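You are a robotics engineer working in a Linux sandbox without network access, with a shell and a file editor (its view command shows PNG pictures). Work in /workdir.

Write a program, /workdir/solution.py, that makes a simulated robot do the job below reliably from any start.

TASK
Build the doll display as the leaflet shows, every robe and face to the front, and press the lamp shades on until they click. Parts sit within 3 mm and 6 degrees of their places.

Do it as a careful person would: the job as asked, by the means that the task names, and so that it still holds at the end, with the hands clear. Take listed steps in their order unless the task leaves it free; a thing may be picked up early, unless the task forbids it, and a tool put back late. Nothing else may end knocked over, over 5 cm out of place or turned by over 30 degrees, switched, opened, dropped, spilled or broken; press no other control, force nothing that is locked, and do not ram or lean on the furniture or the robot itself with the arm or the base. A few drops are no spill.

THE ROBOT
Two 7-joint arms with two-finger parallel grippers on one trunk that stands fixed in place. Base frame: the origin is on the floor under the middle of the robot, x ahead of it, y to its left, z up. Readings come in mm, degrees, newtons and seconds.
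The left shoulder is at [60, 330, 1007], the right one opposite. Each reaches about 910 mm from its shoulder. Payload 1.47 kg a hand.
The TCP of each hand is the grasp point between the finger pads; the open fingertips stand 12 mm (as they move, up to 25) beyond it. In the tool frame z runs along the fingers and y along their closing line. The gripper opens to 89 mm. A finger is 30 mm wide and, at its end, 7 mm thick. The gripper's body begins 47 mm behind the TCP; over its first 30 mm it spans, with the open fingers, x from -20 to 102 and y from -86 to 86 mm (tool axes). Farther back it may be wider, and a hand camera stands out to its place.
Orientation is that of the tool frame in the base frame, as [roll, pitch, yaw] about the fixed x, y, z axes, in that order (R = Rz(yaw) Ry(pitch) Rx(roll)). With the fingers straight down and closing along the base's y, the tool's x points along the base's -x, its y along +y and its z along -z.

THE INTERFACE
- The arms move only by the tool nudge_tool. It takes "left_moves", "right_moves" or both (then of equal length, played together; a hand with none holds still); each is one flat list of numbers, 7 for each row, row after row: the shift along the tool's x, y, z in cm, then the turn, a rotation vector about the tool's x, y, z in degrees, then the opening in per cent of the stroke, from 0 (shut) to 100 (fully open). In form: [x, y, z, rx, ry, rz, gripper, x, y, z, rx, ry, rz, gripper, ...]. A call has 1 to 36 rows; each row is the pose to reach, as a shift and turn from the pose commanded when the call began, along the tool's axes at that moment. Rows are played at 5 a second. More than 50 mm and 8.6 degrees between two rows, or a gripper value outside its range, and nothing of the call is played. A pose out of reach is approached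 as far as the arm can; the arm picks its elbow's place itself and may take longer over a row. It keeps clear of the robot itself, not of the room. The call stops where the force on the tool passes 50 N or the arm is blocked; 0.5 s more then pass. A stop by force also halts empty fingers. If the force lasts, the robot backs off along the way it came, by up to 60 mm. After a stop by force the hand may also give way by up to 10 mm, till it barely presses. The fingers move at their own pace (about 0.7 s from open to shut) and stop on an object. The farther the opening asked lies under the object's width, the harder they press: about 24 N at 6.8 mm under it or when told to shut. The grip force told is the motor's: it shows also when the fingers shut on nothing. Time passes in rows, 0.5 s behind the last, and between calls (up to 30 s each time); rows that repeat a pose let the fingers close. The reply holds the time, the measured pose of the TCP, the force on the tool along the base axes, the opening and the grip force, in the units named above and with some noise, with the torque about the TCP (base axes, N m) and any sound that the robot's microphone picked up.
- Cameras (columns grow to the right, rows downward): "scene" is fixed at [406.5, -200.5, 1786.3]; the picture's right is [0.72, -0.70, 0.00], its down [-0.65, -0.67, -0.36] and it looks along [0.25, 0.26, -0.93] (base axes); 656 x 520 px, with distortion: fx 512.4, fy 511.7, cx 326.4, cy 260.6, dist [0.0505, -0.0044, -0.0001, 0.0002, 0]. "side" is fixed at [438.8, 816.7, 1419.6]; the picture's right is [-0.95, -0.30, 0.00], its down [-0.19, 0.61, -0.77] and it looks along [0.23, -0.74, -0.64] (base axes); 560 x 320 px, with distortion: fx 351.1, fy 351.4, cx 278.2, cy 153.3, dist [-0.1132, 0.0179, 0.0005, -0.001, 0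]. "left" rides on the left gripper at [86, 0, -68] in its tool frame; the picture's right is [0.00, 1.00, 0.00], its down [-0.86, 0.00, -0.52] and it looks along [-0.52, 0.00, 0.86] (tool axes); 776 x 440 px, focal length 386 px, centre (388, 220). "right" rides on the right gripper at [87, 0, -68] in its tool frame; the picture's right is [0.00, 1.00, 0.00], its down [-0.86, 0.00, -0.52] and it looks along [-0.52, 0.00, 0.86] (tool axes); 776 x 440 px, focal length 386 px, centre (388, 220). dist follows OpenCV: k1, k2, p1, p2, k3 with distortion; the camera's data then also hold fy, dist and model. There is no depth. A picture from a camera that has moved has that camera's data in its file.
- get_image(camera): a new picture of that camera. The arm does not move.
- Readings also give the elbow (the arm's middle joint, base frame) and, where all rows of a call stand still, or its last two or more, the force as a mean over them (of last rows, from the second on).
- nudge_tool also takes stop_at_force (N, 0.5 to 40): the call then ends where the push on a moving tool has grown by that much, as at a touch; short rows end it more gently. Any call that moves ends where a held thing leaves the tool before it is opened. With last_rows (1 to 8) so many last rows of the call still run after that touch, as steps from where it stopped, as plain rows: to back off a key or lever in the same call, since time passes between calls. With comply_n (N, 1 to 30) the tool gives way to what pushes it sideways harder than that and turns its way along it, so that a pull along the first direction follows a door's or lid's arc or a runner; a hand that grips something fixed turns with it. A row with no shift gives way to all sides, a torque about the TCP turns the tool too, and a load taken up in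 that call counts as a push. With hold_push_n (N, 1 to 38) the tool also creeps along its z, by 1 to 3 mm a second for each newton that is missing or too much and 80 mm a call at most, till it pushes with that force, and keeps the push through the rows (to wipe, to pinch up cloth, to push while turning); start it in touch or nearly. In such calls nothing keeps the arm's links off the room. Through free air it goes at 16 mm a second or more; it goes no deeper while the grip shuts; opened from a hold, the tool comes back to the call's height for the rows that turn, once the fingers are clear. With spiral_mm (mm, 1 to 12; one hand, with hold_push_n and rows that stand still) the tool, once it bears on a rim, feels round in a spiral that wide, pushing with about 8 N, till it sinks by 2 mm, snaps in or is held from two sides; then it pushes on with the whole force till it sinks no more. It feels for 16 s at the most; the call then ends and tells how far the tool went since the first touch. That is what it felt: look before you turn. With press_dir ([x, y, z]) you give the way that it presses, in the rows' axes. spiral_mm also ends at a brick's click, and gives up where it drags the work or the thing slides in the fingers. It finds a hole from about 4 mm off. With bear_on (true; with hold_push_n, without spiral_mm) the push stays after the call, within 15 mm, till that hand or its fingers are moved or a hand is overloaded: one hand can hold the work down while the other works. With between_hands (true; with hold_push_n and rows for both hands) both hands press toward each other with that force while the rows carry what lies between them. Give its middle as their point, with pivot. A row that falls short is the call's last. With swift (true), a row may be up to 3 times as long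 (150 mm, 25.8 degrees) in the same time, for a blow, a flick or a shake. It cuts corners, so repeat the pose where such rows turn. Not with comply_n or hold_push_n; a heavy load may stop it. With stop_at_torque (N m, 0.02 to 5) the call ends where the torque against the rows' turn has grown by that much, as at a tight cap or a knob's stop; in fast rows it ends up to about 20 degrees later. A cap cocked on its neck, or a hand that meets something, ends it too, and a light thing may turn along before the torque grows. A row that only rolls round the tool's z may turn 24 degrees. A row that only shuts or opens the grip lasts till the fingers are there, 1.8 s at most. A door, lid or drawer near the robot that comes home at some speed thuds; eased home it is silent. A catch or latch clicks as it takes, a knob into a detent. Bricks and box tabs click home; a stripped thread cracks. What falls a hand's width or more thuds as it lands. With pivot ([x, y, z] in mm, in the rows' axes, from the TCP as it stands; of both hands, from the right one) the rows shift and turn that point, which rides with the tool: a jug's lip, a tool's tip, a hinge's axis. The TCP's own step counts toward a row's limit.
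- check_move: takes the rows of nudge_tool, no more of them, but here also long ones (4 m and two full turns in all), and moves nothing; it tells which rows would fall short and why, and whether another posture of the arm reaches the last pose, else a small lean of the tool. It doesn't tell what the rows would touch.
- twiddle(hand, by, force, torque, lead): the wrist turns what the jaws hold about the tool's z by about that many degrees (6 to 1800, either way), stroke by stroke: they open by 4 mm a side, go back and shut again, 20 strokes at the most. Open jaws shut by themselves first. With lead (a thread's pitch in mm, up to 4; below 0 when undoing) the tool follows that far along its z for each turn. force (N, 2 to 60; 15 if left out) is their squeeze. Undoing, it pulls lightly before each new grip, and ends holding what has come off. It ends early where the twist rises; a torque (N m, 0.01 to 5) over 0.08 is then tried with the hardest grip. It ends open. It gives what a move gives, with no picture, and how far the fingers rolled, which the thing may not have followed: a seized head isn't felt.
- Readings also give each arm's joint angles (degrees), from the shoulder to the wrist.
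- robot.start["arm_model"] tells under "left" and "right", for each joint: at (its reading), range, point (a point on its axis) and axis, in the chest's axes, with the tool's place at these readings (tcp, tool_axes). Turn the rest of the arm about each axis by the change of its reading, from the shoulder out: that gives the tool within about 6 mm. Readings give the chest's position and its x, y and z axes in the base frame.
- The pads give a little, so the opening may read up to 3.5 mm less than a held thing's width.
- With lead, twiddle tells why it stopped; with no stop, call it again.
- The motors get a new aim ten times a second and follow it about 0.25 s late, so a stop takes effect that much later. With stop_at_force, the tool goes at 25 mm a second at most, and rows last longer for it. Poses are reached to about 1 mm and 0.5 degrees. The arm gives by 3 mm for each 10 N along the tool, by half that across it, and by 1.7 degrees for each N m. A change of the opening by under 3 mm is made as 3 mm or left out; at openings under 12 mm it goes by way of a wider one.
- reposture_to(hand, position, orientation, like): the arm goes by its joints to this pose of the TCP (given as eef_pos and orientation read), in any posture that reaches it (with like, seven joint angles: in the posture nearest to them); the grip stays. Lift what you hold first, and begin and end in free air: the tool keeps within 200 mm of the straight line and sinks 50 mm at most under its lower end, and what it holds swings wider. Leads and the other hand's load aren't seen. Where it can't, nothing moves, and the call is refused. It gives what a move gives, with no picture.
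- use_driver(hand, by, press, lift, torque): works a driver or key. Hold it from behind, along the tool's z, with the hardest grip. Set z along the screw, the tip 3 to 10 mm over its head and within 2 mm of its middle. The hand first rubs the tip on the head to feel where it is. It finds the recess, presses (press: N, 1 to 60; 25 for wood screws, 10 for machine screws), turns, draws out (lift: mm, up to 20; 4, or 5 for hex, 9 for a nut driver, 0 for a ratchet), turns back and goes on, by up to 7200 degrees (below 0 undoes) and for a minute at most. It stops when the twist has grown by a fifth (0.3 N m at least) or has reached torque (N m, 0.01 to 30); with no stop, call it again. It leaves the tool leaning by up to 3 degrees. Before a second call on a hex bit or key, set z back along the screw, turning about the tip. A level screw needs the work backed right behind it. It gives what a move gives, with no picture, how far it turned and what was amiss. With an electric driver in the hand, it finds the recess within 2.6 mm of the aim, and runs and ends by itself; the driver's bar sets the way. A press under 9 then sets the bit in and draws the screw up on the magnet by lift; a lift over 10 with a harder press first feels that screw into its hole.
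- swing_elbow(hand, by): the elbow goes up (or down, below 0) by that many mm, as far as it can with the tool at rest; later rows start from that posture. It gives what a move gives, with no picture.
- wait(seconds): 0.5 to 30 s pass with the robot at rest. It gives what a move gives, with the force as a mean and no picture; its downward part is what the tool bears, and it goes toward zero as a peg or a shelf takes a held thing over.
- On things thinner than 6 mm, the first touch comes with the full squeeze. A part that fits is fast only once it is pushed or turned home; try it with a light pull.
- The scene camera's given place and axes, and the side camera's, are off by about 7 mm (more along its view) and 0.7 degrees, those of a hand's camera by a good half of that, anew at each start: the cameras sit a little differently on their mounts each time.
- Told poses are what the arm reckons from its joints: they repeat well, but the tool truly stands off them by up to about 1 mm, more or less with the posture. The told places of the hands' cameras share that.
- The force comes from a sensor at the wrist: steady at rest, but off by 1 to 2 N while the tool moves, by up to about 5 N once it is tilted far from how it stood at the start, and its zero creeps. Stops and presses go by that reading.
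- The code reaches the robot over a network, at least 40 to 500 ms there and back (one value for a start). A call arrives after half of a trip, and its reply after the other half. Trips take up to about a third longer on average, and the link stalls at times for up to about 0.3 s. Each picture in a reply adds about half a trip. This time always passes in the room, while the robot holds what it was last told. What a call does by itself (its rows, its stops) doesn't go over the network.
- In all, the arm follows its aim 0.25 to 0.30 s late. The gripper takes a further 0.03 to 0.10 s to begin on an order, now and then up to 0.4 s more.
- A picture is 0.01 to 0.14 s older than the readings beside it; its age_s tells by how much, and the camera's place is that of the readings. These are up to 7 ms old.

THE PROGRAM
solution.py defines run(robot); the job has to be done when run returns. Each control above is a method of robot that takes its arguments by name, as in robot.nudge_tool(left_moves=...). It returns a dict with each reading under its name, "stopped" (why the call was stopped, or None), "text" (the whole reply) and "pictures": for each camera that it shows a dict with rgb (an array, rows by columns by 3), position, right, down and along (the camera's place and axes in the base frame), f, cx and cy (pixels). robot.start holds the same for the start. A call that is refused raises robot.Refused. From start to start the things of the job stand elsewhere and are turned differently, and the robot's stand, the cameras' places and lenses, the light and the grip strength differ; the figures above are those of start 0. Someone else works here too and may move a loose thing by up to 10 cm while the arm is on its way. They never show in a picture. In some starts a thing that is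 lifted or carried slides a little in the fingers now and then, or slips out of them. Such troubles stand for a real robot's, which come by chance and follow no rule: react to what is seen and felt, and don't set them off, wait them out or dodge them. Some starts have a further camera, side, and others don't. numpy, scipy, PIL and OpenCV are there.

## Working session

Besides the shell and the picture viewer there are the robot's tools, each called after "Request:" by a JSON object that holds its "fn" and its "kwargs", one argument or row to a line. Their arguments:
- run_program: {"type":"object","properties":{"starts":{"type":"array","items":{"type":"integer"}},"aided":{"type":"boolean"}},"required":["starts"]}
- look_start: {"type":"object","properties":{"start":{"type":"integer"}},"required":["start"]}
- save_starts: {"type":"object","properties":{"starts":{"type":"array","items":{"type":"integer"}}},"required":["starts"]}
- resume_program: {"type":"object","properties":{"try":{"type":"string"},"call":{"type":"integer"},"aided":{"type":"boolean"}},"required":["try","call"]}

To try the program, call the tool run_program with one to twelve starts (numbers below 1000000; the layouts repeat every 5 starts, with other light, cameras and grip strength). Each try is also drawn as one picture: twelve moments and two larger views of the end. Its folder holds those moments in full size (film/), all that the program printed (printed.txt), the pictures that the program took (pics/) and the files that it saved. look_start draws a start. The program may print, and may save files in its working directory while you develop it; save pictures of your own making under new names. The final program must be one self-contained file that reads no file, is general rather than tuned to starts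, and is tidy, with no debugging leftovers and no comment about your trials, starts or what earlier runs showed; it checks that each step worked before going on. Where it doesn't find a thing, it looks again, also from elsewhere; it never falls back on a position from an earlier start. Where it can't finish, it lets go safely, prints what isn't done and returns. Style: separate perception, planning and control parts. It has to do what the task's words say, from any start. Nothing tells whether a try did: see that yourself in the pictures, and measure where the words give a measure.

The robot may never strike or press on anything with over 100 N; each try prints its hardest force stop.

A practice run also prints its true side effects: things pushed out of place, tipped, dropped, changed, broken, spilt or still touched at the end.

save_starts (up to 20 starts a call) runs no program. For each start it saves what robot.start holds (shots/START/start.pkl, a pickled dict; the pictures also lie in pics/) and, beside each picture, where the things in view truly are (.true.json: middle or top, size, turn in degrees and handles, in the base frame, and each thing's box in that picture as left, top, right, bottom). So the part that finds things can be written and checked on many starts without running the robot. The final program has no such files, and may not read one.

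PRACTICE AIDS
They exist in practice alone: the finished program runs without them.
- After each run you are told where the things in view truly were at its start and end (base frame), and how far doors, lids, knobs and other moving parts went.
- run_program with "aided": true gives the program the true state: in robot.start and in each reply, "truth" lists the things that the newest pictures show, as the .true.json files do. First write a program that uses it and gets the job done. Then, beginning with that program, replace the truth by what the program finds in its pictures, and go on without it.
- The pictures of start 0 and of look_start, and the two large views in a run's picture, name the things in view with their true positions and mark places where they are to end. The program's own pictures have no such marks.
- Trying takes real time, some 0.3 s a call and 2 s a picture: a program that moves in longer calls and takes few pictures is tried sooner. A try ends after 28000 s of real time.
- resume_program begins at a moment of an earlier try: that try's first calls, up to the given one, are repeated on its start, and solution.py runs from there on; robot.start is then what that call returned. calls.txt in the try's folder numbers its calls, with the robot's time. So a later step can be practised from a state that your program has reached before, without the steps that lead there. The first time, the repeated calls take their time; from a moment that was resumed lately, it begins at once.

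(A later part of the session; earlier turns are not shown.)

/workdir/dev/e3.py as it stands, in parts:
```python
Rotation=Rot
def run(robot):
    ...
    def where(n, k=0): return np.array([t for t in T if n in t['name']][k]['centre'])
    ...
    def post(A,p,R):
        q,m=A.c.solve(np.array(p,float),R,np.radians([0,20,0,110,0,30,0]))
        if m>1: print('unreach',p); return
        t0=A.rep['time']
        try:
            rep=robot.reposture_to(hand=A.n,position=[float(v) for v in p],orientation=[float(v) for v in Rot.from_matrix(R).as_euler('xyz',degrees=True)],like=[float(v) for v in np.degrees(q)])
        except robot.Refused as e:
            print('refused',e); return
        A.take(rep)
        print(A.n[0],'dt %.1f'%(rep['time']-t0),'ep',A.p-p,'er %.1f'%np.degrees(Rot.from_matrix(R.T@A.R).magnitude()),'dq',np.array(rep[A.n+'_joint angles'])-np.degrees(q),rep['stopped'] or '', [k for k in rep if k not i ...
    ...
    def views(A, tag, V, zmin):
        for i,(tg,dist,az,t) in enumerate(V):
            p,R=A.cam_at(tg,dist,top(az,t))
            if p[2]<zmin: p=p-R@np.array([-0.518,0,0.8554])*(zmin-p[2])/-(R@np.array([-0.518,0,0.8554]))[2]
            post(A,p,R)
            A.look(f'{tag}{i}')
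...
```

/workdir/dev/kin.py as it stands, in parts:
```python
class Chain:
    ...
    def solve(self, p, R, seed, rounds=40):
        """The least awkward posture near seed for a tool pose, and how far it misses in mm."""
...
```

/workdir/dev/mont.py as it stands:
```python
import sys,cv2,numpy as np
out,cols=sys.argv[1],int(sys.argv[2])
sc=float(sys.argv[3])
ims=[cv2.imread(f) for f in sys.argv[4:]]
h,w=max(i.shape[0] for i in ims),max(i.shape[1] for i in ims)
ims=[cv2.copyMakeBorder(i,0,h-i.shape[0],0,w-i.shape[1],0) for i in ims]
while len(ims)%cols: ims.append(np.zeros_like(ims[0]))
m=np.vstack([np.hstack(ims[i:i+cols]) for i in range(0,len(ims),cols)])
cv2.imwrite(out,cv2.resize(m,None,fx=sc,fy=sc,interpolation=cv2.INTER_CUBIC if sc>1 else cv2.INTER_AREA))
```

```bash
cd /workdir; cat runs/005_start1/printed.txt | cut -c1-200
```

```text
l dt 3.8 ep [-0.4  0.2  0.4] er 0.1 dq [ 1.1 -0.1 -0.9 -0.1 -0.8  0.2  0.6]  []
r dt 7.3 ep [0.1 0.5 0.3] er 0.3 dq [ 0.2  0.2 -0.1 -0.3 -0.   0.3 -0.1]  []
r dt 1.6 ep [ 0.3 -0.1 -0.3] er 0.3 dq [-1.1  0.2  1.2 -0.3 -0.2  0.5  0.3]  []
r dt 1.6 ep [-0.1  0.7 -0.2] er 0.3 dq [ 0.8  0.  -0.7 -0.  -0.8 -0.   0.7]  []
r dt 1.5 ep [0.2 0.5 0.3] er 0.2 dq [-11.6   0.   11.7  -0.1  -0.    0.1  -0.1]  []
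r dt 2.1 ep [ 0.4 -0.4  0. ] er 0.4 dq [ 0.5  0.2 -0.5 -0.1  0.1  0.4  0.2]  []
r dt 3.9 ep [-0.2  0.1 -0.4] er 0.3 dq [-0.2 -0.   0.4  0.2 -0.  -0.5  0. ]  []
r dt 2.8 ep [-0.4 -0.4  0. ] er 0.3 dq [-0.6 -0.2  0.8 -0.   0.7  0.3 -0.9]  []
r dt 2.9 ep [ 0.4 -0.1  0.1] er 0.4 dq [ 0.2  0.  -0.3  0.1 -0.2 -0.4 -0.1]  []
r dt 2.1 ep [-0.  -0.4 -0.5] er 0.4 dq [-0.3 -0.2  0.6  0.   2.5 -0.2 -2.4]  []
r dt 2.8 ep [-0.3  0.  -0.6] er 0.2 dq [-0.  -0.2 -0.1  0.1 -0.1  0.3  0.1]  []
r dt 2.8 ep [-0.2 -0.3  0.8] er 0.2 dq [-0.1 -0.3  0.4  0.1  1.4  0.4 -1. ]  []
r dt 2.5 ep [0.5 0.5 0.8] er 0.3 dq [-0.2  0.1  0.2 -0.1 -0.3 -0.2 -0.2]  []
r dt 2.2 ep [-0.7 -0.2  0.4] er 0.4 dq [-2.5  0.   2.3  0.1 -0.2 -0.2 -0.7]  []
r dt 2.2 ep [0.2 0.9 0. ] er 0.2 dq [ 1.2 -0.2 -1.  -0.  -0.1  0.5  0.4]  []
r dt 4.1 ep [0.3 0.6 0.3] er 0.2 dq [ 1.5  0.  -1.2 -0.1 -0.7  0.   0.7]  []
l dt 40.1 ep [ 0.3  0.1 -0.4] er 0.5 dq [ 1.1  0.1 -1.2 -0.4 -0.2  0.7 -0. ]  []
l dt 1.5 ep [-0.4  0.4 -0.2] er 0.4 dq [ 1.1 -0.2 -1.1  0.4 -0.3 -0.6  0.2]  []
l dt 2.2 ep [0.1 0.5 0.5] er 0.3 dq [-1.7 -0.1  1.5 -0.1  0.8  0.3 -0.5]  []
l dt 2.1 ep [ 0.2  0.9 -0.4] er 0.1 dq [-0.5 -0.   0.4  0.1 -0.2  0.   0.1]  []
l dt 4.6 ep [ 0.  -0.1  0.3] er 0.1 dq [-1.4  0.2  1.8 -0.  -1.2 -0.2  0.6]  []
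l dt 3.0 ep [-0.1 -0.3 -0.3] er 0.3 dq [-1.5  0.1  1.9  0.1  1.  -0.3 -1. ]  []
l dt 2.8 ep [0.1 0.2 0.2] er 0.2 dq [ 1.1  0.1 -1.3  0.1  0.9 -0.2 -0.3]  []
l dt 4.7 ep [ 0.5 -0.2 -0.1] er 0.2 dq [-1.4  0.1  1.6 -0.  -0.2 -0.3  0.3]  []
l dt 2.0 ep [-0.1 -0.2 -0.2] er 0.1 dq [ 0.   0.  -0.   0.1  0.1 -0.  -0.1]  []
l dt 2.9 ep [-0.1 -0.2  0.4] er 0.3 dq [-2.8 -0.1  3.2 -0.1  1.6 -0.  -1.8]  []
l dt 3.7 ep [-0.1 -0.9  0.7] er 0.1 dq [ 0.6 -0.  -0.8  0.1  0.4 -0.2 -0.4]  []
l dt 5.9 ep [-0.2  0.4 -0.1] er 0.2 dq [-2.7 -0.6  2.7  0.3 -0.8  0.9  1.8]  []
l dt 6.5 ep [ 0.4 -0.2  0.1] er 0.3 dq [ 0.6  0.  -0.8 -0.2  0.7 -0.1 -0.9]  []
```

```bash
cd /workdir; sed -i "s/^        print(A.n\[0\].*$/        pass/" dev/e3.py; cat dev/base.py dev/kin.py dev/e3.py > solution.py
```

```text
(no output)
```

Request:
{"fn": "run_program", "kwargs": {
  "starts": [2,3,4],
  "aided": true
}}

```text
start 2: the program ran to its end; ended at 94 s after 55 calls; force stops 0; side effects: none; picture: runs/006_start2/film.png
truly, at the start (base frame, mm): black dais middle [735.0, 65.0, 755.0], turned -91.0 degrees; red step middle [598.0, 92.0, 765.0], turned -91.0 degrees; gold screen leaf middle [724.0, 360.0, 823.0], turned -1.0 degrees; gold screen leaf middle [723.0, 315.0, 823.0], turned -1.0 degrees; gold screen leaf middle [723.0, 262.0, 823.0], turned -1.0 degrees; blue doll body middle [816.0, -135.0, 763.0], turned -77.0 degrees; tall-hatted doll head middle [697.0, -220.0, 779.0], turned -95.0 degrees; purple doll body middle [555.0, -256.0, 763.0], turned -88.0 degrees; crowned doll head middle [695.0, -164.0, 773.0], turned -77.0 degrees; pink doll body middle [812.0, -273.0, 760.0], turned -70.0 degrees; bare doll head middle [750.0, -247.0, 771.0], turned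 -104.0 degrees; yellow doll body middle [560.0, -112.0, 760.0], turned -123.0 degrees; bare doll head middle [747.0, -135.0, 771.0], turned -68.0 degrees; green doll body middle [634.0, -318.0, 760.0], turned -95.0 degrees; bare doll head middle [748.0, -191.0, 771.0], turned -86.0 degrees; black lamp stem middle [538.0, 328.0, 785.0], turned -81.0 degrees
truly, at the end (base frame, mm): black dais middle [735.0, 65.0, 755.0], turned -91.0 degrees; red step middle [598.0, 92.0, 765.0], turned -91.0 degrees; gold screen leaf middle [724.0, 360.0, 823.0], turned -1.0 degrees; gold screen leaf middle [723.0, 315.0, 823.0], turned -1.0 degrees; gold screen leaf middle [723.0, 262.0, 823.0], turned -1.0 degrees; blue doll body middle [816.0, -135.0, 763.0], turned -77.0 degrees; tall-hatted doll head middle [697.0, -220.0, 779.0], turned -95.0 degrees; purple doll body middle [555.0, -256.0, 763.0], turned -88.0 degrees; crowned doll head middle [696.0, -164.0, 773.0], turned -77.0 degrees; pink doll body middle [812.0, -273.0, 760.0], turned -70.0 degrees; bare doll head middle [750.0, -247.0, 771.0], turned -104.0 degrees; yellow doll body middle [560.0, -112.0, 760.0], turned -123.0 degrees; bare doll head middle [747.0, -135.0, 771.0], turned -68.0 degrees; green doll body middle [634.0, -318.0, 760.0], turned -95.0 degrees; bare doll head middle [748.0, -191.0, 771.0], turned -86.0 degrees; black lamp stem middle [538.0, 328.0, 785.0], turned -81.0 degrees

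start 3: the program ran to its end; ended at 88 s after 55 calls; force stops 0; side effects: none; picture: runs/006_start3/film.png
truly, at the start (base frame, mm): black dais middle [726.0, 59.0, 755.0], turned -92.0 degrees; red step middle [590.0, 74.0, 765.0], turned -90.0 degrees; gold screen leaf middle [755.0, 364.0, 823.0], turned -13.0 degrees; gold screen leaf middle [745.0, 320.0, 823.0], turned -13.0 degrees; gold screen leaf middle [734.0, 269.0, 823.0], turned -13.0 degrees; blue doll body middle [837.0, -155.0, 763.0], turned -102.0 degrees; tall-hatted doll head middle [699.0, -238.0, 779.0], turned -97.0 degrees; purple doll body middle [595.0, -248.0, 763.0], turned -92.0 degrees; crowned doll head middle [699.0, -182.0, 773.0], turned -79.0 degrees; pink doll body middle [833.0, -251.0, 760.0], turned -71.0 degrees; bare doll head middle [751.0, -266.0, 771.0], turned -106.0 degrees; yellow doll body middle [564.0, -107.0, 760.0], turned -111.0 degrees; bare doll head middle [751.0, -154.0, 771.0], turned -70.0 degrees; green doll body middle [602.0, -359.0, 760.0], turned -91.0 degrees; bare doll head middle [751.0, -210.0, 771.0], turned -88.0 degrees; black lamp stem middle [548.0, 341.0, 785.0], turned -83.0 degrees
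truly, at the end (base frame, mm): black dais middle [726.0, 59.0, 755.0], turned -92.0 degrees; red step middle [590.0, 74.0, 765.0], turned -90.0 degrees; gold screen leaf middle [755.0, 364.0, 823.0], turned -13.0 degrees; gold screen leaf middle [745.0, 320.0, 823.0], turned -13.0 degrees; gold screen leaf middle [734.0, 269.0, 823.0], turned -13.0 degrees; blue doll body middle [837.0, -155.0, 763.0], turned -102.0 degrees; tall-hatted doll head middle [699.0, -238.0, 779.0], turned -97.0 degrees; purple doll body middle [595.0, -248.0, 763.0], turned -92.0 degrees; crowned doll head middle [700.0, -182.0, 773.0], turned -74.0 degrees; pink doll body middle [833.0, -251.0, 760.0], turned -71.0 degrees; bare doll head middle [751.0, -266.0, 771.0], turned -106.0 degrees; yellow doll body middle [564.0, -107.0, 760.0], turned -111.0 degrees; bare doll head middle [751.0, -154.0, 771.0], turned -70.0 degrees; green doll body middle [602.0, -359.0, 760.0], turned -91.0 degrees; bare doll head middle [751.0, -210.0, 771.0], turned -88.0 degrees; black lamp stem middle [548.0, 341.0, 785.0], turned -83.0 degrees

start 4: the program ran to its end; ended at 83 s after 55 calls; force stops 0; side effects: none; picture: runs/006_start4/film.png
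truly, at the start (base frame, mm): black dais middle [732.0, 63.0, 755.0], turned -85.0 degrees; red step middle [565.0, 51.0, 765.0], turned -95.0 degrees; gold screen leaf middle [723.0, 369.0, 823.0], turned 1.0 degrees; gold screen leaf middle [724.0, 324.0, 823.0], turned 1.0 degrees; gold screen leaf middle [726.0, 271.0, 823.0], turned 1.0 degrees; blue doll body middle [831.0, -151.0, 763.0], turned -84.0 degrees; tall-hatted doll head middle [694.0, -220.0, 779.0], turned -97.0 degrees; purple doll body middle [601.0, -229.0, 763.0], turned -98.0 degrees; crowned doll head middle [694.0, -164.0, 773.0], turned -79.0 degrees; pink doll body middle [817.0, -225.0, 760.0], turned -68.0 degrees; bare doll head middle [747.0, -248.0, 771.0], turned -106.0 degrees; yellow doll body middle [606.0, -137.0, 760.0], turned -102.0 degrees; bare doll head middle [746.0, -136.0, 771.0], turned -70.0 degrees; green doll body middle [634.0, -334.0, 760.0], turned -74.0 degrees; bare doll head middle [746.0, -192.0, 771.0], turned -88.0 degrees; black lamp stem middle [608.0, 360.0, 785.0], turned -98.0 degrees
truly, at the end (base frame, mm): black dais middle [732.0, 63.0, 755.0], turned -85.0 degrees; red step middle [565.0, 51.0, 765.0], turned -95.0 degrees; gold screen leaf middle [723.0, 369.0, 823.0], turned 1.0 degrees; gold screen leaf middle [724.0, 324.0, 823.0], turned 1.0 degrees; gold screen leaf middle [726.0, 271.0, 823.0], turned 1.0 degrees; blue doll body middle [831.0, -151.0, 763.0], turned -84.0 degrees; tall-hatted doll head middle [694.0, -220.0, 779.0], turned -97.0 degrees; purple doll body middle [601.0, -229.0, 763.0], turned -98.0 degrees; crowned doll head middle [694.0, -164.0, 773.0], turned -79.0 degrees; pink doll body middle [817.0, -225.0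, 760.0], turned -68.0 degrees; bare doll head middle [747.0, -248.0, 771.0], turned -106.0 degrees; yellow doll body middle [606.0, -137.0, 760.0], turned -102.0 degrees; bare doll head middle [746.0, -136.0, 771.0], turned -70.0 degrees; green doll body middle [634.0, -334.0, 760.0], turned -74.0 degrees; bare doll head middle [746.0, -192.0, 771.0], turned -88.0 degrees; black lamp stem middle [608.0, 360.0, 785.0], turned -98.0 degrees
```

```bash
cd /workdir; cat > dev/s0_head.py <<'E'
import itertools

import cv2
import numpy as np
from scipy.ndimage import gaussian_filter1d, maximum_filter1d
from scipy.spatial import ConvexHull
from scipy.spatial.transform import Rotation

UP = np.array([0., 0., 1.])


def unit(v):
    v = np.asarray(v, float)
    return v / np.maximum(np.linalg.norm(v, axis=-1, keepdims=True), 1e-9)


def wrap(angle, period=360.):
    return (angle + period / 2) % period - period / 2


class Pose:
    """A place (mm) and a rotation. a @ b chains two poses; a(points) maps points."""

    def __init__(self, p=(0, 0, 0), R=None):
        self.p = np.array(p, float)
        self.R = np.eye(3) if R is None else np.array(R, float)

    @staticmethod
    def upright(p, yaw=0.):
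        return Pose(p, Rotation.from_euler('z', yaw, degrees=True).as_matrix())

    def __matmul__(self, other):
        return Pose(self(other.p), self.R @ other.R)

    def __call__(self, points):
        return np.asarray(points, float) @ self.R.T + self.p

    def inverse(self):
        return Pose(-self.R.T @ self.p, self.R.T)

    def shifted(self, by):
        return Pose(self.p + by, self.R)

    def turned(self, rotvec, about):
        """This pose after a turn (rotation vector in degrees, outer axes) about a point."""
        turn = Rotation.from_rotvec(np.array(rotvec, float), degrees=True).as_matrix()
        return Pose(about + turn @ (self.p - about), turn @ self.R)

    def turn_to(self, other):
        return Rotation.from_matrix(other.R @ self.R.T).as_rotvec(degrees=True)

    @property
    def yaw(self):
        return np.degrees(np.arctan2(self.R[1, 0] - self.R[0, 1], self.R[0, 0] + self.R[1, 1]))

    @property
    def tilt(self):
        return np.degrees(np.arccos(np.clip(self.R[2, 2], -1, 1)))
E
cat > dev/s1_solids.py <<'E'
class Solid:
    """A convex piece. tone: the colour direction in which it stands out (ANY: either way, None: not traced)."""

    def __init__(self, points, tone=None):
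        self.points, self.tone = np.asarray(points, float), tone
        self.centre = (self.points.min(0) + self.points.max(0)) / 2
        self.radius = np.linalg.norm(self.points - self.centre, axis=1).max()
        normals = FACINGS
        if len(self.points) <= 60:
            normals = np.unique(ConvexHull(self.points).equations[:, :3].round(5), axis=0)
        self.normals, self.offsets = normals, (self.points @ normals.T).max(0)

    def distance(self, points):
        return (points @ self.normals.T - self.offsets).max(-1)

    def hides(self, eye, points, grow):
        """Which sight lines from eye pass through the piece (grown by so many mm) before their points."""
        rays = points - eye
        length = np.linalg.norm(rays, axis=1)
        room = self.offsets + grow - self.normals @ eye
        rate = (rays / length[:, None]) @ self.normals.T
        at = room / np.where(np.abs(rate) < 1e-9, 1e-9, rate)
        enter = np.where(rate <= -1e-9, at, 0).max(1)
        leave = np.where(rate > -1e-9, at, np.inf).min(1)
        return (enter < leave) & (enter < length - 0.5)


class Mark:
    """A painted edge or a rim. Seen from outside, the side that has the tone lies left of its points' way."""

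    def __init__(self, points, normals, tone):
        self.points, self.tone = np.asarray(points, float), tone
        self.normals = np.broadcast_to(unit(normals), self.points.shape)


class Shape:
    def __init__(self, solids, marks=()):
        self.solids, self.marks = list(solids), list(marks)
        self.points = np.concatenate([piece.points for piece in self.solids + self.marks])
        self.centre = (self.points.min(0) + self.points.max(0)) / 2
        self.radius = np.linalg.norm(self.points - self.centre, axis=1).max()

    def distance(self, points):
        return np.min([solid.distance(points) for solid in self.solids], axis=0)


def ring(radius, z, at=(0, 0), count=48, depth=1.):
    """A closed level circle, counter-clockwise; depth squashes it along x."""
    angle = np.linspace(0, 2 * np.pi, count + 1)
    return np.c_[at[0] + depth * radius * np.cos(angle), at[1] + radius * np.sin(angle), np.full(count + 1, z)]


def lathe(profile, tone=None, at=(0, 0), count=48, depth=1.):
    return Solid(np.concatenate([ring(r, z, at, count, depth)[:-1] for r, z in profile]), tone)


def ball(radius, z, tone=None, stretch=1.):
    angle = np.radians(np.linspace(-87, 87, 25))
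    return lathe(zip(radius * np.cos(angle), z + stretch * radius * np.sin(angle)), tone)


def box(x, y, z, tone=None):
    return Solid(list(itertools.product(x, y, z)), tone)


def frame(x, y, z, tone):
    """A level rectangle whose inside has the tone."""
    return Mark([(x[i], y[j], z) for i, j in ((0, 0), (1, 0), (1, 1), (0, 1), (0, 0))], UP, tone)


FACINGS = unit(np.concatenate([ring(np.cos(e), np.sin(e), count=16)[:-1] for e in np.radians([-60, -30, 0, 15, 30, 60])]
                              + [[UP, -UP]]))
ANY, DARK, LIGHT = np.zeros(3), unit([-1, -1, -1]), unit([1, 1, 1])
RED, GOLD, COOL = unit([2, -1, -1]), unit([1, 0.4, -1]), unit([-1, -0.5, 0.7])
E
cat > dev/s3_fit.py <<'E'
class View:
    """A picture with its camera's pose (x right, y down, z along) and the things that may block its sight."""

    def __init__(self, picture, camera, blockers=()):
        self.rgb = np.asarray(picture['rgb'], np.float32)
        self.f, self.centre = picture['f'], np.array([picture['cx'], picture['cy']]) - 0.5
        self.camera, self.blockers = camera, list(blockers)

    def project(self, points):
        local = (points - self.camera.p) @ self.camera.R
        return self.centre + self.f * local[..., :2] / np.maximum(local[..., 2:], 1.)

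    def rays(self, pixels):
        flat = (np.asarray(pixels, float) - self.centre) / self.f
        return np.concatenate([flat, np.ones_like(flat[..., :1])], axis=-1) @ self.camera.R.T

    def at_height(self, pixels, z):
        rays = self.rays(pixels)
        return self.camera.p + rays * (z - self.camera.p[2]) / np.minimum(rays[..., 2:], -1e-3)

    def contains(self, pixels, border=3):
        return np.all((pixels > border) & (pixels < np.array(self.rgb.shape[1::-1]) - 1 - border), axis=-1)

    def sample(self, pixels, image=None):
        grid = pixels.astype(np.float32)
        return cv2.remap(self.rgb if image is None else image, grid[..., 0], grid[..., 1], cv2.INTER_LINEAR,
                         borderMode=cv2.BORDER_REPLICATE)


def hidden_by(shape, pose, eye, points, grow, skip=None):
    """Which points a shape hides from the eye."""
    back = pose.inverse()
    eye, points = back(eye), back(points)
    rays, hidden = unit(points - eye), np.zeros(len(points), bool)
    for index, solid in enumerate(shape.solids):
        near = np.linalg.norm(np.cross(rays, solid.centre - eye), axis=1) < solid.radius + 2
        if skip is not None:
            near &= skip != index
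        if near.any():
            hidden[near] |= solid.hides(eye, points[near], grow)
    return hidden


def spread(pixels, spacing):
    """Even samples along a polyline, as (segment, share of it); those at its sharp corners are left out."""
    steps = np.diff(pixels, axis=0)
    lengths = np.linalg.norm(steps, axis=1)
    ends = np.r_[0, np.cumsum(lengths)]
    at = np.arange(spacing / 2, min(ends[-1], 6000), spacing)
    segment, before, after = (np.clip(np.searchsorted(ends, at + d) - 1, 0, len(steps) - 1) for d in (0, -1.5, 1.5))
    smooth = np.sum(unit(steps[before]) * unit(steps[after]), axis=1) > 0.8
    return segment[smooth], ((at - ends[segment]) / np.maximum(lengths[segment], 1e-9))[smooth]


class Outline:
    """The edges of a shape that a view should show: points on the shape, outward normals in the picture, tones."""

    def __init__(self, shape, pose, view, blockers=(), spacing=3.):
        rows, first = [np.zeros((0, 9))], 0
        eye = view.camera.p
        for index, piece in enumerate(shape.solids + shape.marks):
            start, first = first, first + len(piece.points)
            if piece.tone is None:
                continue
            points = pose(piece.points)
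            if ((points - eye) @ view.camera.R[:, 2]).min() < 10:
                continue
            pixels = view.project(points)
            if isinstance(piece, Solid):
                order = cv2.convexHull(pixels.astype(np.float32), clockwise=True, returnPoints=False)[:, 0]
                order = np.r_[order, order[0]]
            else:
                order = np.arange(len(points))
            segment, share = spread(pixels[order], spacing)
            a, b = order[segment], order[segment + 1]
            way = unit(pixels[b] - pixels[a])
            facing = np.ones(len(a), bool)
            if isinstance(piece, Mark):
                facing = np.sum(piece.normals[a] @ pose.R.T * unit(eye - points[a]), axis=1) > 0.25
            rows.append(np.c_[start + a, start + b, share, -way[:, 1], way[:, 0], np.full(len(a), index),
                              np.tile(piece.tone, (len(a), 1))][facing])
        rows = np.concatenate(rows)
        a, b, share = rows[:, 0].astype(int), rows[:, 1].astype(int), rows[:, 2:3]
        points = shape.points[a] * (1 - share) + shape.points[b] * share
        world = pose(points)
        seen = view.contains(view.project(world))
        seen[seen] &= ~hidden_by(shape, pose, eye, world[seen], -0.8, rows[seen, 5])
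        for other, other_pose in list(blockers) + view.blockers:
            seen[seen] &= ~hidden_by(other, other_pose, eye, world[seen], 0.8)
        self.view, self.points, self.rows = view, points[seen], rows[seen]
        self.normals, self.piece, self.tones = rows[seen, 3:5], rows[seen, 5].astype(int), rows[seen, 6:]

    def across(self, pose):
        """Where the points fall, in pixels along their normals."""
        return np.sum(self.view.project(pose(self.points)) * self.normals, axis=1)

    def edge_strength(self, pose, reach):
        """How strong an edge of the right tone lies at each half pixel along each normal."""
        offsets = np.arange(-reach, reach + 0.01, 0.5)
        lines = self.view.project(pose(self.points))[:, None] + offsets[:, None] * self.normals[:, None]
        sideways = self.normals[:, None, ::-1] * [1, -1]
        colours = sum(self.view.sample(lines + k * sideways) for k in (-1, 0, 1)) / 3
        inward = -2 * gaussian_filter1d(colours, 1.2, axis=1, order=1)
        size = np.linalg.norm(inward, axis=2)
        toned = np.einsum('nsc,nc->ns', inward, self.tones)
        return np.where(self.tones.any(1)[:, None], np.clip(2.5 * toned, 0, size), size)


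def nearest_edges(strength, reach, width):
    """Offset (px) and strength of the most telling edge on each search line."""
    offsets = np.arange(-reach, reach + 0.01, 0.5)
    before, here, after = strength[:, :-2], strength[:, 1:-1], strength[:, 2:]
    merit = np.where((here > before) & (here >= after), here / (here + 12) * np.exp(-(offsets[1:-1] / width) ** 2 / 2), 0)
    best = merit.argmax(1)[:, None]
    before, here, after = (np.take_along_axis(v, best, 1)[:, 0] for v in (before, here, after))
    shift = np.clip(0.25 * (before - after) / np.minimum(before - 2 * here + after, -1e-6), -0.25, 0.25)
    return offsets[best[:, 0] + 1] + shift, np.where(merit.max(1) > 0, here, 0)


class Fit:
    """The pose at which a shape's edges lie on those in the views.

    slack is how far the guess may be off: mm along and degrees about the axes, with turns about the pivot
    (a point of the shape). score is the share of edge samples that were met, spread the pose's uncertainty.
    """

    def __init__(self, shape, guess, views, slack, blockers=(), axes=np.eye(3), pivot=None, spacing=3.):
        self.shape, self.guess, self.views, self.blockers = shape, guess, views, blockers
        self.slack, self.axes, self.spacing = np.array(slack, float), axes, spacing
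        self.pivot = guess(shape.centre if pivot is None else pivot)
        self.state, self.score, self.count, self.spread = np.zeros(6), 0., 0, self.slack.copy()
        for breadth in (1., 0.25):
            self.search(breadth)
        for width in (2., 1.2, 0.8, 0.6):
            self.refine(width)
        self.pose = self.pose_at(self.state)

    def pose_at(self, state):
        move = state * self.slack
        return self.guess.turned(self.axes @ move[3:], self.pivot).shifted(self.axes @ move[:3])

    def linearise(self, spacing):
        pose = self.pose_at(self.state)
        outlines = [Outline(self.shape, pose, view, self.blockers, spacing) for view in self.views]
        outlines = [outline for outline in outlines if len(outline.points)]
        if not outlines:
            return pose, [], None
        places = [np.concatenate([outline.across(self.pose_at(self.state + step)) for outline in outlines])
                  for step in np.r_[np.zeros((1, 6)), 1e-3 * np.eye(6)]]
        return pose, outlines, 1e3 * (np.array(places[1:]) - places[0]).T

    def search(self, breadth):
        """A random search over the slack that narrows in on the best overlap with strong edges."""
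        pose, outlines, slopes = self.linearise(1.5 * self.spacing)
        if not outlines:
            return
        extent = breadth * np.percentile(np.linalg.norm(slopes, axis=1), 90)
        reach = int(np.clip(1.5 * extent + 3, 4, 90))
        strength = np.concatenate([outline.edge_strength(pose, reach) for outline in outlines])
        strength = (strength / (strength + 12)).astype(np.float32)
        strength[:, [0, -1]] = 0
        random, lines = np.random.default_rng(0), np.arange(len(strength))
        tries, scatter = np.zeros((1, 6)), 0.7 * breadth
        for count in (1500, 600, 600, 600):
            tries = np.r_[tries, tries[random.integers(len(tries), size=count)] + scatter * random.normal(size=(count, 6))]
            blur = max(1., 0.25 * extent * scatter / breadth)
            table = gaussian_filter1d(maximum_filter1d(strength, 2 * int(blur) + 1, axis=1), blur, axis=1)
            columns = np.clip(np.rint(2 * (tries @ slopes.T + reach)), 0, 4 * reach).astype(int)
            merit = table[lines, columns].mean(1) - 0.004 * np.sum((tries + self.state) ** 2, axis=1)
            tries, scatter = tries[np.argsort(-merit)[:20]], 0.35 * scatter
        self.state = self.state + tries[0]

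    def refine(self, width):
        pose, self.outlines, slopes = self.linearise(self.spacing)
        if not self.outlines:
            self.score = self.count = 0
            return
        strength = np.concatenate([outline.edge_strength(pose, 5) for outline in self.outlines])
        offsets, strength = nearest_edges(strength, 5, 1.5 * width)
        step = np.zeros(6)
        for _ in range(5):
            miss = offsets - slopes @ step
            weights = strength ** 2 / (strength ** 2 + 64) / (1 + (miss / width) ** 2) ** 2
            normal = slopes.T @ (weights[:, None] * slopes) + np.eye(6)
            step = np.linalg.solve(normal, slopes.T @ (weights * offsets) - self.state)
        self.state = self.state + step
        self.met = (np.abs(miss) < 1.) & (strength > 3)
        self.score, self.count = self.met.mean(), int(self.met.sum())
        self.spread = self.slack * np.sqrt(np.diag(np.linalg.inv(normal)))
E
cat > dev/devlib.py <<'E'
import glob, pickle, json, sys, time, os
for f in ('s0_head','s1_solids','s3_fit'): exec(open(f'/workdir/dev/{f}.py').read())
np.set_printoptions(precision=2,suppress=True,linewidth=170)
RUNS={'0a':'003_start0','0':'004_start0','1':'005_start1','2':'006_start2','3':'006_start3','4':'006_start4'}
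def told(pic):
    return Pose(pic['position'], Rotation.from_matrix(np.c_[pic['right'],pic['down'],pic['along']]).as_matrix())
def load(run,tag): return pickle.load(open(f'/workdir/runs/{RUNS.get(run,run)}/{tag}.pkl','rb'))
def tags(run,pat): return sorted(os.path.basename(f)[:-4] for f in glob.glob(f'/workdir/runs/{RUNS.get(run,run)}/{pat}.pkl'))
def truth(run): return json.load(open(f'/workdir/shots/{run[0]}/pics/000_scene.true.json'))['things']
def tpose(run,name,k=0):
    t=[t for t in truth(run) if name in t['name']][k]
    return Pose.upright([*t['centre'][:2],t['foot_top_z'][0]],t['yaw']+90)
def draw(view,items,scale=3,crop=None,gamma=0.75):
    """items: (outline,pose)"""
    im=(255*(view.rgb[...,::-1]/255)**gamma).astype(np.uint8)
    im=cv2.resize(im,None,fx=scale,fy=scale,interpolation=cv2.INTER_CUBIC); al=[]
    for o,pose in items:
        if not len(o.points): continue
        px=view.project(pose(o.points)); al.append(px)
        off,st=nearest_edges(o.edge_strength(pose,5),5,1.0)
        for q,a,b in zip(px,off,st):
            c=(0,255,0) if abs(a)<1 and b>3 else (255,0,255)
            cv2.circle(im,tuple(np.rint(((q+.5)*scale-.5)*16).astype(int)),16,c,-1,cv2.LINE_AA,4)
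    if crop and al:
        al=np.concatenate(al); a=np.maximum(al.min(0)-crop,0)*scale; b=(al.max(0)+crop)*scale
        im=im[int(a[1]):int(b[1]),int(a[0]):int(b[0])]
    return im
def mont(ims,cols,out='/tmp/a.png',size=None):
    if size: ims=[cv2.resize(i,None,fx=size/max(i.shape[:2]),fy=size/max(i.shape[:2]),interpolation=cv2.INTER_AREA if size<max(i.shape[:2]) else cv2.INTER_CUBIC) for i in ims]
    h,w=max(i.shape[0] for i in ims),max(i.shape[1] for i in ims)
    ims=[cv2.copyMakeBorder(i,0,h-i.shape[0],0,w-i.shape[1],0) for i in ims]
    while len(ims)%cols: ims.append(np.zeros_like(ims[0]))
    cv2.imwrite(out,np.vstack([np.hstack(ims[i:i+cols]) for i in range(0,len(ims),cols)]))
E
cat > dev/t1.py <<'E'
exec(open('/workdir/dev/devlib.py').read())
for h in 'lr':
  for run in '01234':
    M=[]
    for t in tags(run,h+'??'):
        d=load(run,t); m=Pose(d['p'],d['R']).inverse()@told(d['pic'])
        M.append(np.r_[m.p,Rotation.from_matrix(m.R).as_euler('xyz',degrees=True)])
    print(h,run,np.mean(M,0),np.std(M,0))
E
python3 dev/t1.py
```

```text
l 0 [ 86.94  -0.94 -67.21 -31.12   0.03  90.05] [0.29 0.4  0.33 0.05 0.04 0.02]
l 1 [ 86.33  -0.77 -68.14 -31.18   0.08  90.01] [0.51 0.55 0.56 0.11 0.04 0.05]
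l 2 [ 86.68  -0.92 -67.59 -31.11   0.03  90.05] [0.51 0.48 0.49 0.09 0.06 0.04]
l 3 [ 87.03  -0.05 -67.09 -31.17   0.11  90.07] [0.33 0.52 0.4  0.07 0.04 0.03]
l 4 [ 86.07  -0.61 -68.31 -31.15  -0.03  89.99] [0.52 0.65 0.34 0.07 0.04 0.05]
r 0 [ 86.66  -0.39 -66.63 -31.11   0.03  90.04] [0.39 0.37 0.26 0.05 0.04 0.03]
r 1 [ 86.29  -1.01 -67.18 -31.16   0.08  90.03] [0.59 0.48 0.43 0.08 0.05 0.07]
r 2 [ 86.65  -0.37 -67.06 -31.12   0.06  90.04] [0.29 0.56 0.27 0.05 0.06 0.04]
r 3 [ 86.6    0.52 -66.93 -31.16   0.12  90.06] [0.39 0.41 0.34 0.08 0.03 0.05]
r 4 [ 86.11  -1.31 -67.43 -31.09  -0.09  89.98] [0.34 0.49 0.34 0.11 0.08 0.07]
```

```bash
cd /workdir; cat >> dev/devlib.py <<'E'
NOM=Pose([86.5,0,-67.3],Rotation.from_euler('xyz',[-31.15,0,90],degrees=True).as_matrix())
def slab(x,z,y,r,tone):
    a=np.radians(np.linspace(0,90,4)); c,s=r*np.cos(a),r*np.sin(a)
    pts=[(sx*(x-r+ci),yy,z[1]-r+si) for sx in(-1,1) for ci,si in zip(c,s) for yy in y]+[(sx*x,yy,z[0]) for sx in(-1,1) for yy in y]
    return Solid(pts,tone)
FP=dict(px=15,pz=12,pr=2.5,t1=2.,bx=16,bz=12.5,br=2.5,t2=7.,cx=8.5,cz=7.,cr=3.,t3=13.)
def fingers(P,w=44.4,dz=0):
    S=[]
    for s in(-1,1):
        S+=[slab(P['px'],(-22+dz,P['pz']+dz),(s*w,s*(w+P['t1'])),P['pr'],DARK),slab(P['bx'],(-22+dz,P['bz']+dz),(s*(w+P['t1']),s*(w+P['t2'])),P['br'],DARK),slab(P['cx'],(-22+dz,P['cz']+dz),(s*(w+P['t2']),s*(w+P['t3'])),P['cr'],DARK)]
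        S+=[box((-17,17),(s*(w+2),s*(w+22)),(-45+dz,-21+dz))]
    return Shape(S)
E
cat > dev/t2.py <<'E'
exec(open('/workdir/dev/devlib.py').read())
ims=[];M={}
for run in '01234':
  for h in 'lr':
    D=[load(run,t) for t in tags(run,h+'??')]
    pic=dict(D[0]['pic']); pic['rgb']=np.percentile([d['pic']['rgb'] for d in D],75,axis=0)
    v=View(pic,NOM); t0=time.time()
    f=Fit(fingers(FP),Pose(),[v],[5,5,9,.5,.5,.5],axes=NOM.R,pivot=NOM.p)
    m=f.pose.inverse()@NOM; M[run,h]=m
    print(run,h,'%.2f'%f.score,f.count,(NOM.inverse()@m).p,NOM.R.T@NOM.turn_to(m),f.spread,'%.2f'%(time.time()-t0))
    ims.append(draw(v,[(o,f.pose) for o in f.outlines],3)[780:,150:-150])
pickle.dump({k:(m.p,m.R) for k,m in M.items()},open('/tmp/m0.pkl','wb'))
mont([ims[0],ims[1],ims[3]],1,size=1600)
E
python3 dev/t2.py
```

```text
0 l 0.63 223 [-0.81 -0.24 -8.27] [0.39 0.15 0.15] [0.39 0.5  0.24 0.3  0.16 0.09] 0.04
0 r 0.62 259 [ 2.39 -0.29 12.24] [-0.5   0.61 -0.34] [0.26 0.33 0.16 0.19 0.1  0.07] 0.04
1 l 0.64 231 [-3.27  0.55 -7.06] [ 0.22  0.13 -0.13] [0.34 0.47 0.23 0.28 0.14 0.08] 0.04
1 r 0.63 233 [-0.89 -3.57  4.92] [ 0.39  0.2  -0.14] [0.29 0.37 0.18 0.22 0.11 0.09] 0.04
2 l 0.59 232 [3.19 1.1  4.52] [0.18 0.71 0.56] [0.28 0.36 0.18 0.22 0.11 0.07] 0.04
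2 r 0.67 253 [-1.77  0.52  0.32] [ 0.37 -0.25  0.23] [0.32 0.38 0.19 0.23 0.13 0.09] 0.04
3 l 0.61 242 [4.42 0.4  4.91] [-0.06  0.52 -0.52] [0.28 0.35 0.17 0.21 0.12 0.07] 0.06
3 r 0.63 236 [-0.05 -0.76  1.21] [ 0.57 -0.17  0.08] [0.29 0.37 0.19 0.22 0.11 0.09] 0.04
4 l 0.60 230 [ 3.08 -0.77  2.74] [ 0.44 -0.1   0.17] [0.29 0.39 0.19 0.23 0.12 0.08] 0.04
4 r 0.60 231 [-2.27 -1.64  6.06] [ 0.43 -0.29 -0.16] [0.28 0.37 0.18 0.22 0.11 0.07] 0.04
```

View /tmp/a.png

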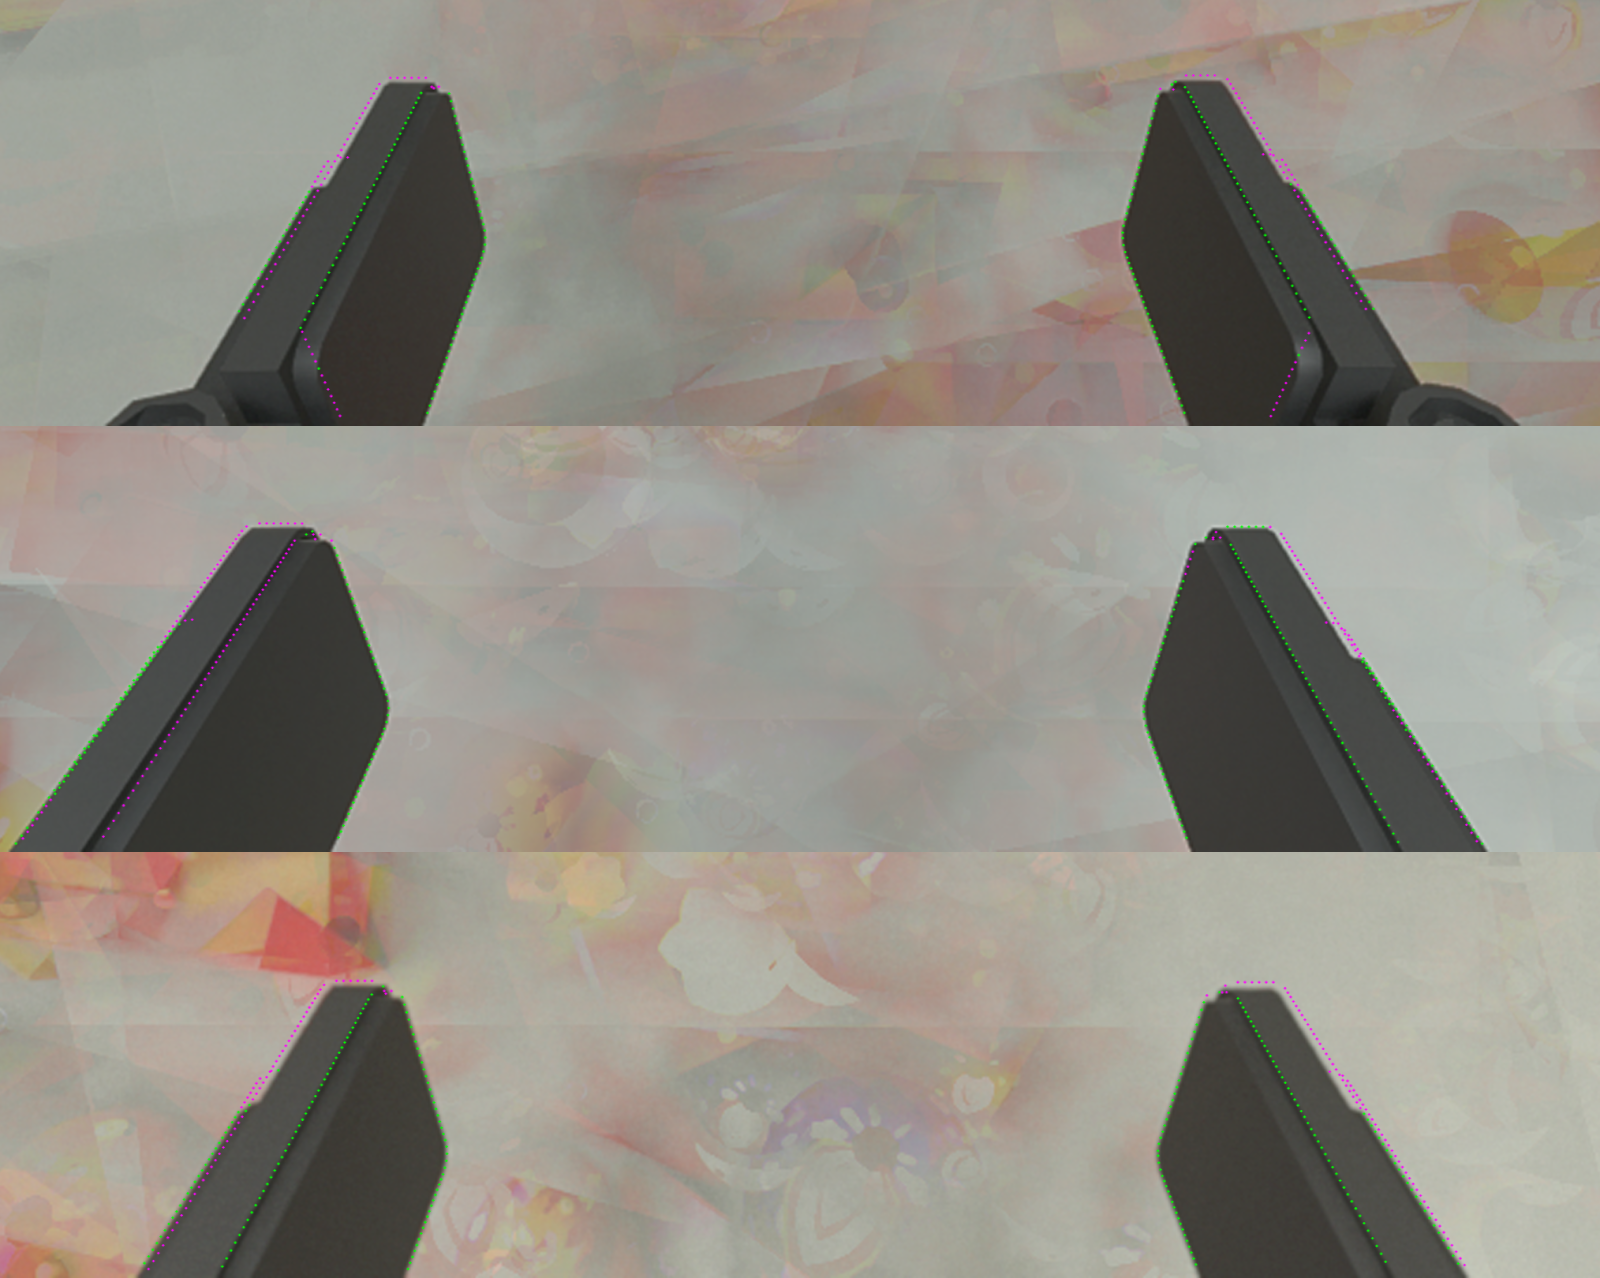

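```bash
cd /workdir; cat >> dev/devlib.py <<'E'
def mounts(f='/tmp/m0.pkl'): return {k:Pose(*v) for k,v in pickle.load(open(f,'rb')).items()}
def getview(run,tag,M,fing=None):
    d=load(run,tag); h='r' if tag[0]=='r' or tag.startswith('leaf') else 'l'
    tool=told(d['pic'])@NOM.inverse()
    v=View(d['pic'],tool@M[run[0],h],[(fing or fingers(FP),tool)]); v.tool=tool; v.tool2=Pose(d['p'],d['R']); v.key=(run[0],h); v.tag=tag
    return v
def rectify(v,pose,xr,yr,z,s=4,grid=10):
    X,Y=np.meshgrid(np.arange(xr[1],xr[0],-1/s),np.arange(yr[1],yr[0],-1/s),indexing='ij')
    im=v.sample(v.project(pose(np.dstack([X,Y,np.full_like(X,z)]))))[...,::-1]
    im=(255*(im/255)**.6).astype(np.uint8)
    for x in range(int(np.ceil(xr[0]/grid))*grid,int(xr[1]),grid):
        for y in range(int(np.ceil(yr[0]/grid))*grid,int(yr[1]),grid):
            cv2.circle(im,(int((yr[1]-y)*s),int((xr[1]-x)*s)),2 if x%50==0 and y%50==0 else 1,(255,255,0),-1)
    return im
E
cat > dev/t3.py <<'E'
exec(open('/workdir/dev/devlib.py').read())
M=mounts()
a=rectify(getview('0a','l0',M),tpose('0','dais'),(-90,90),(-160,160),18,5)
b=rectify(getview('0','ld4',M),tpose('0','step'),(-40,40),(-160,160),38,5)
cv2.imwrite('/tmp/a.png',np.vstack([a,b]))
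E
python3 dev/t3.py
```

```text
(no output)
```

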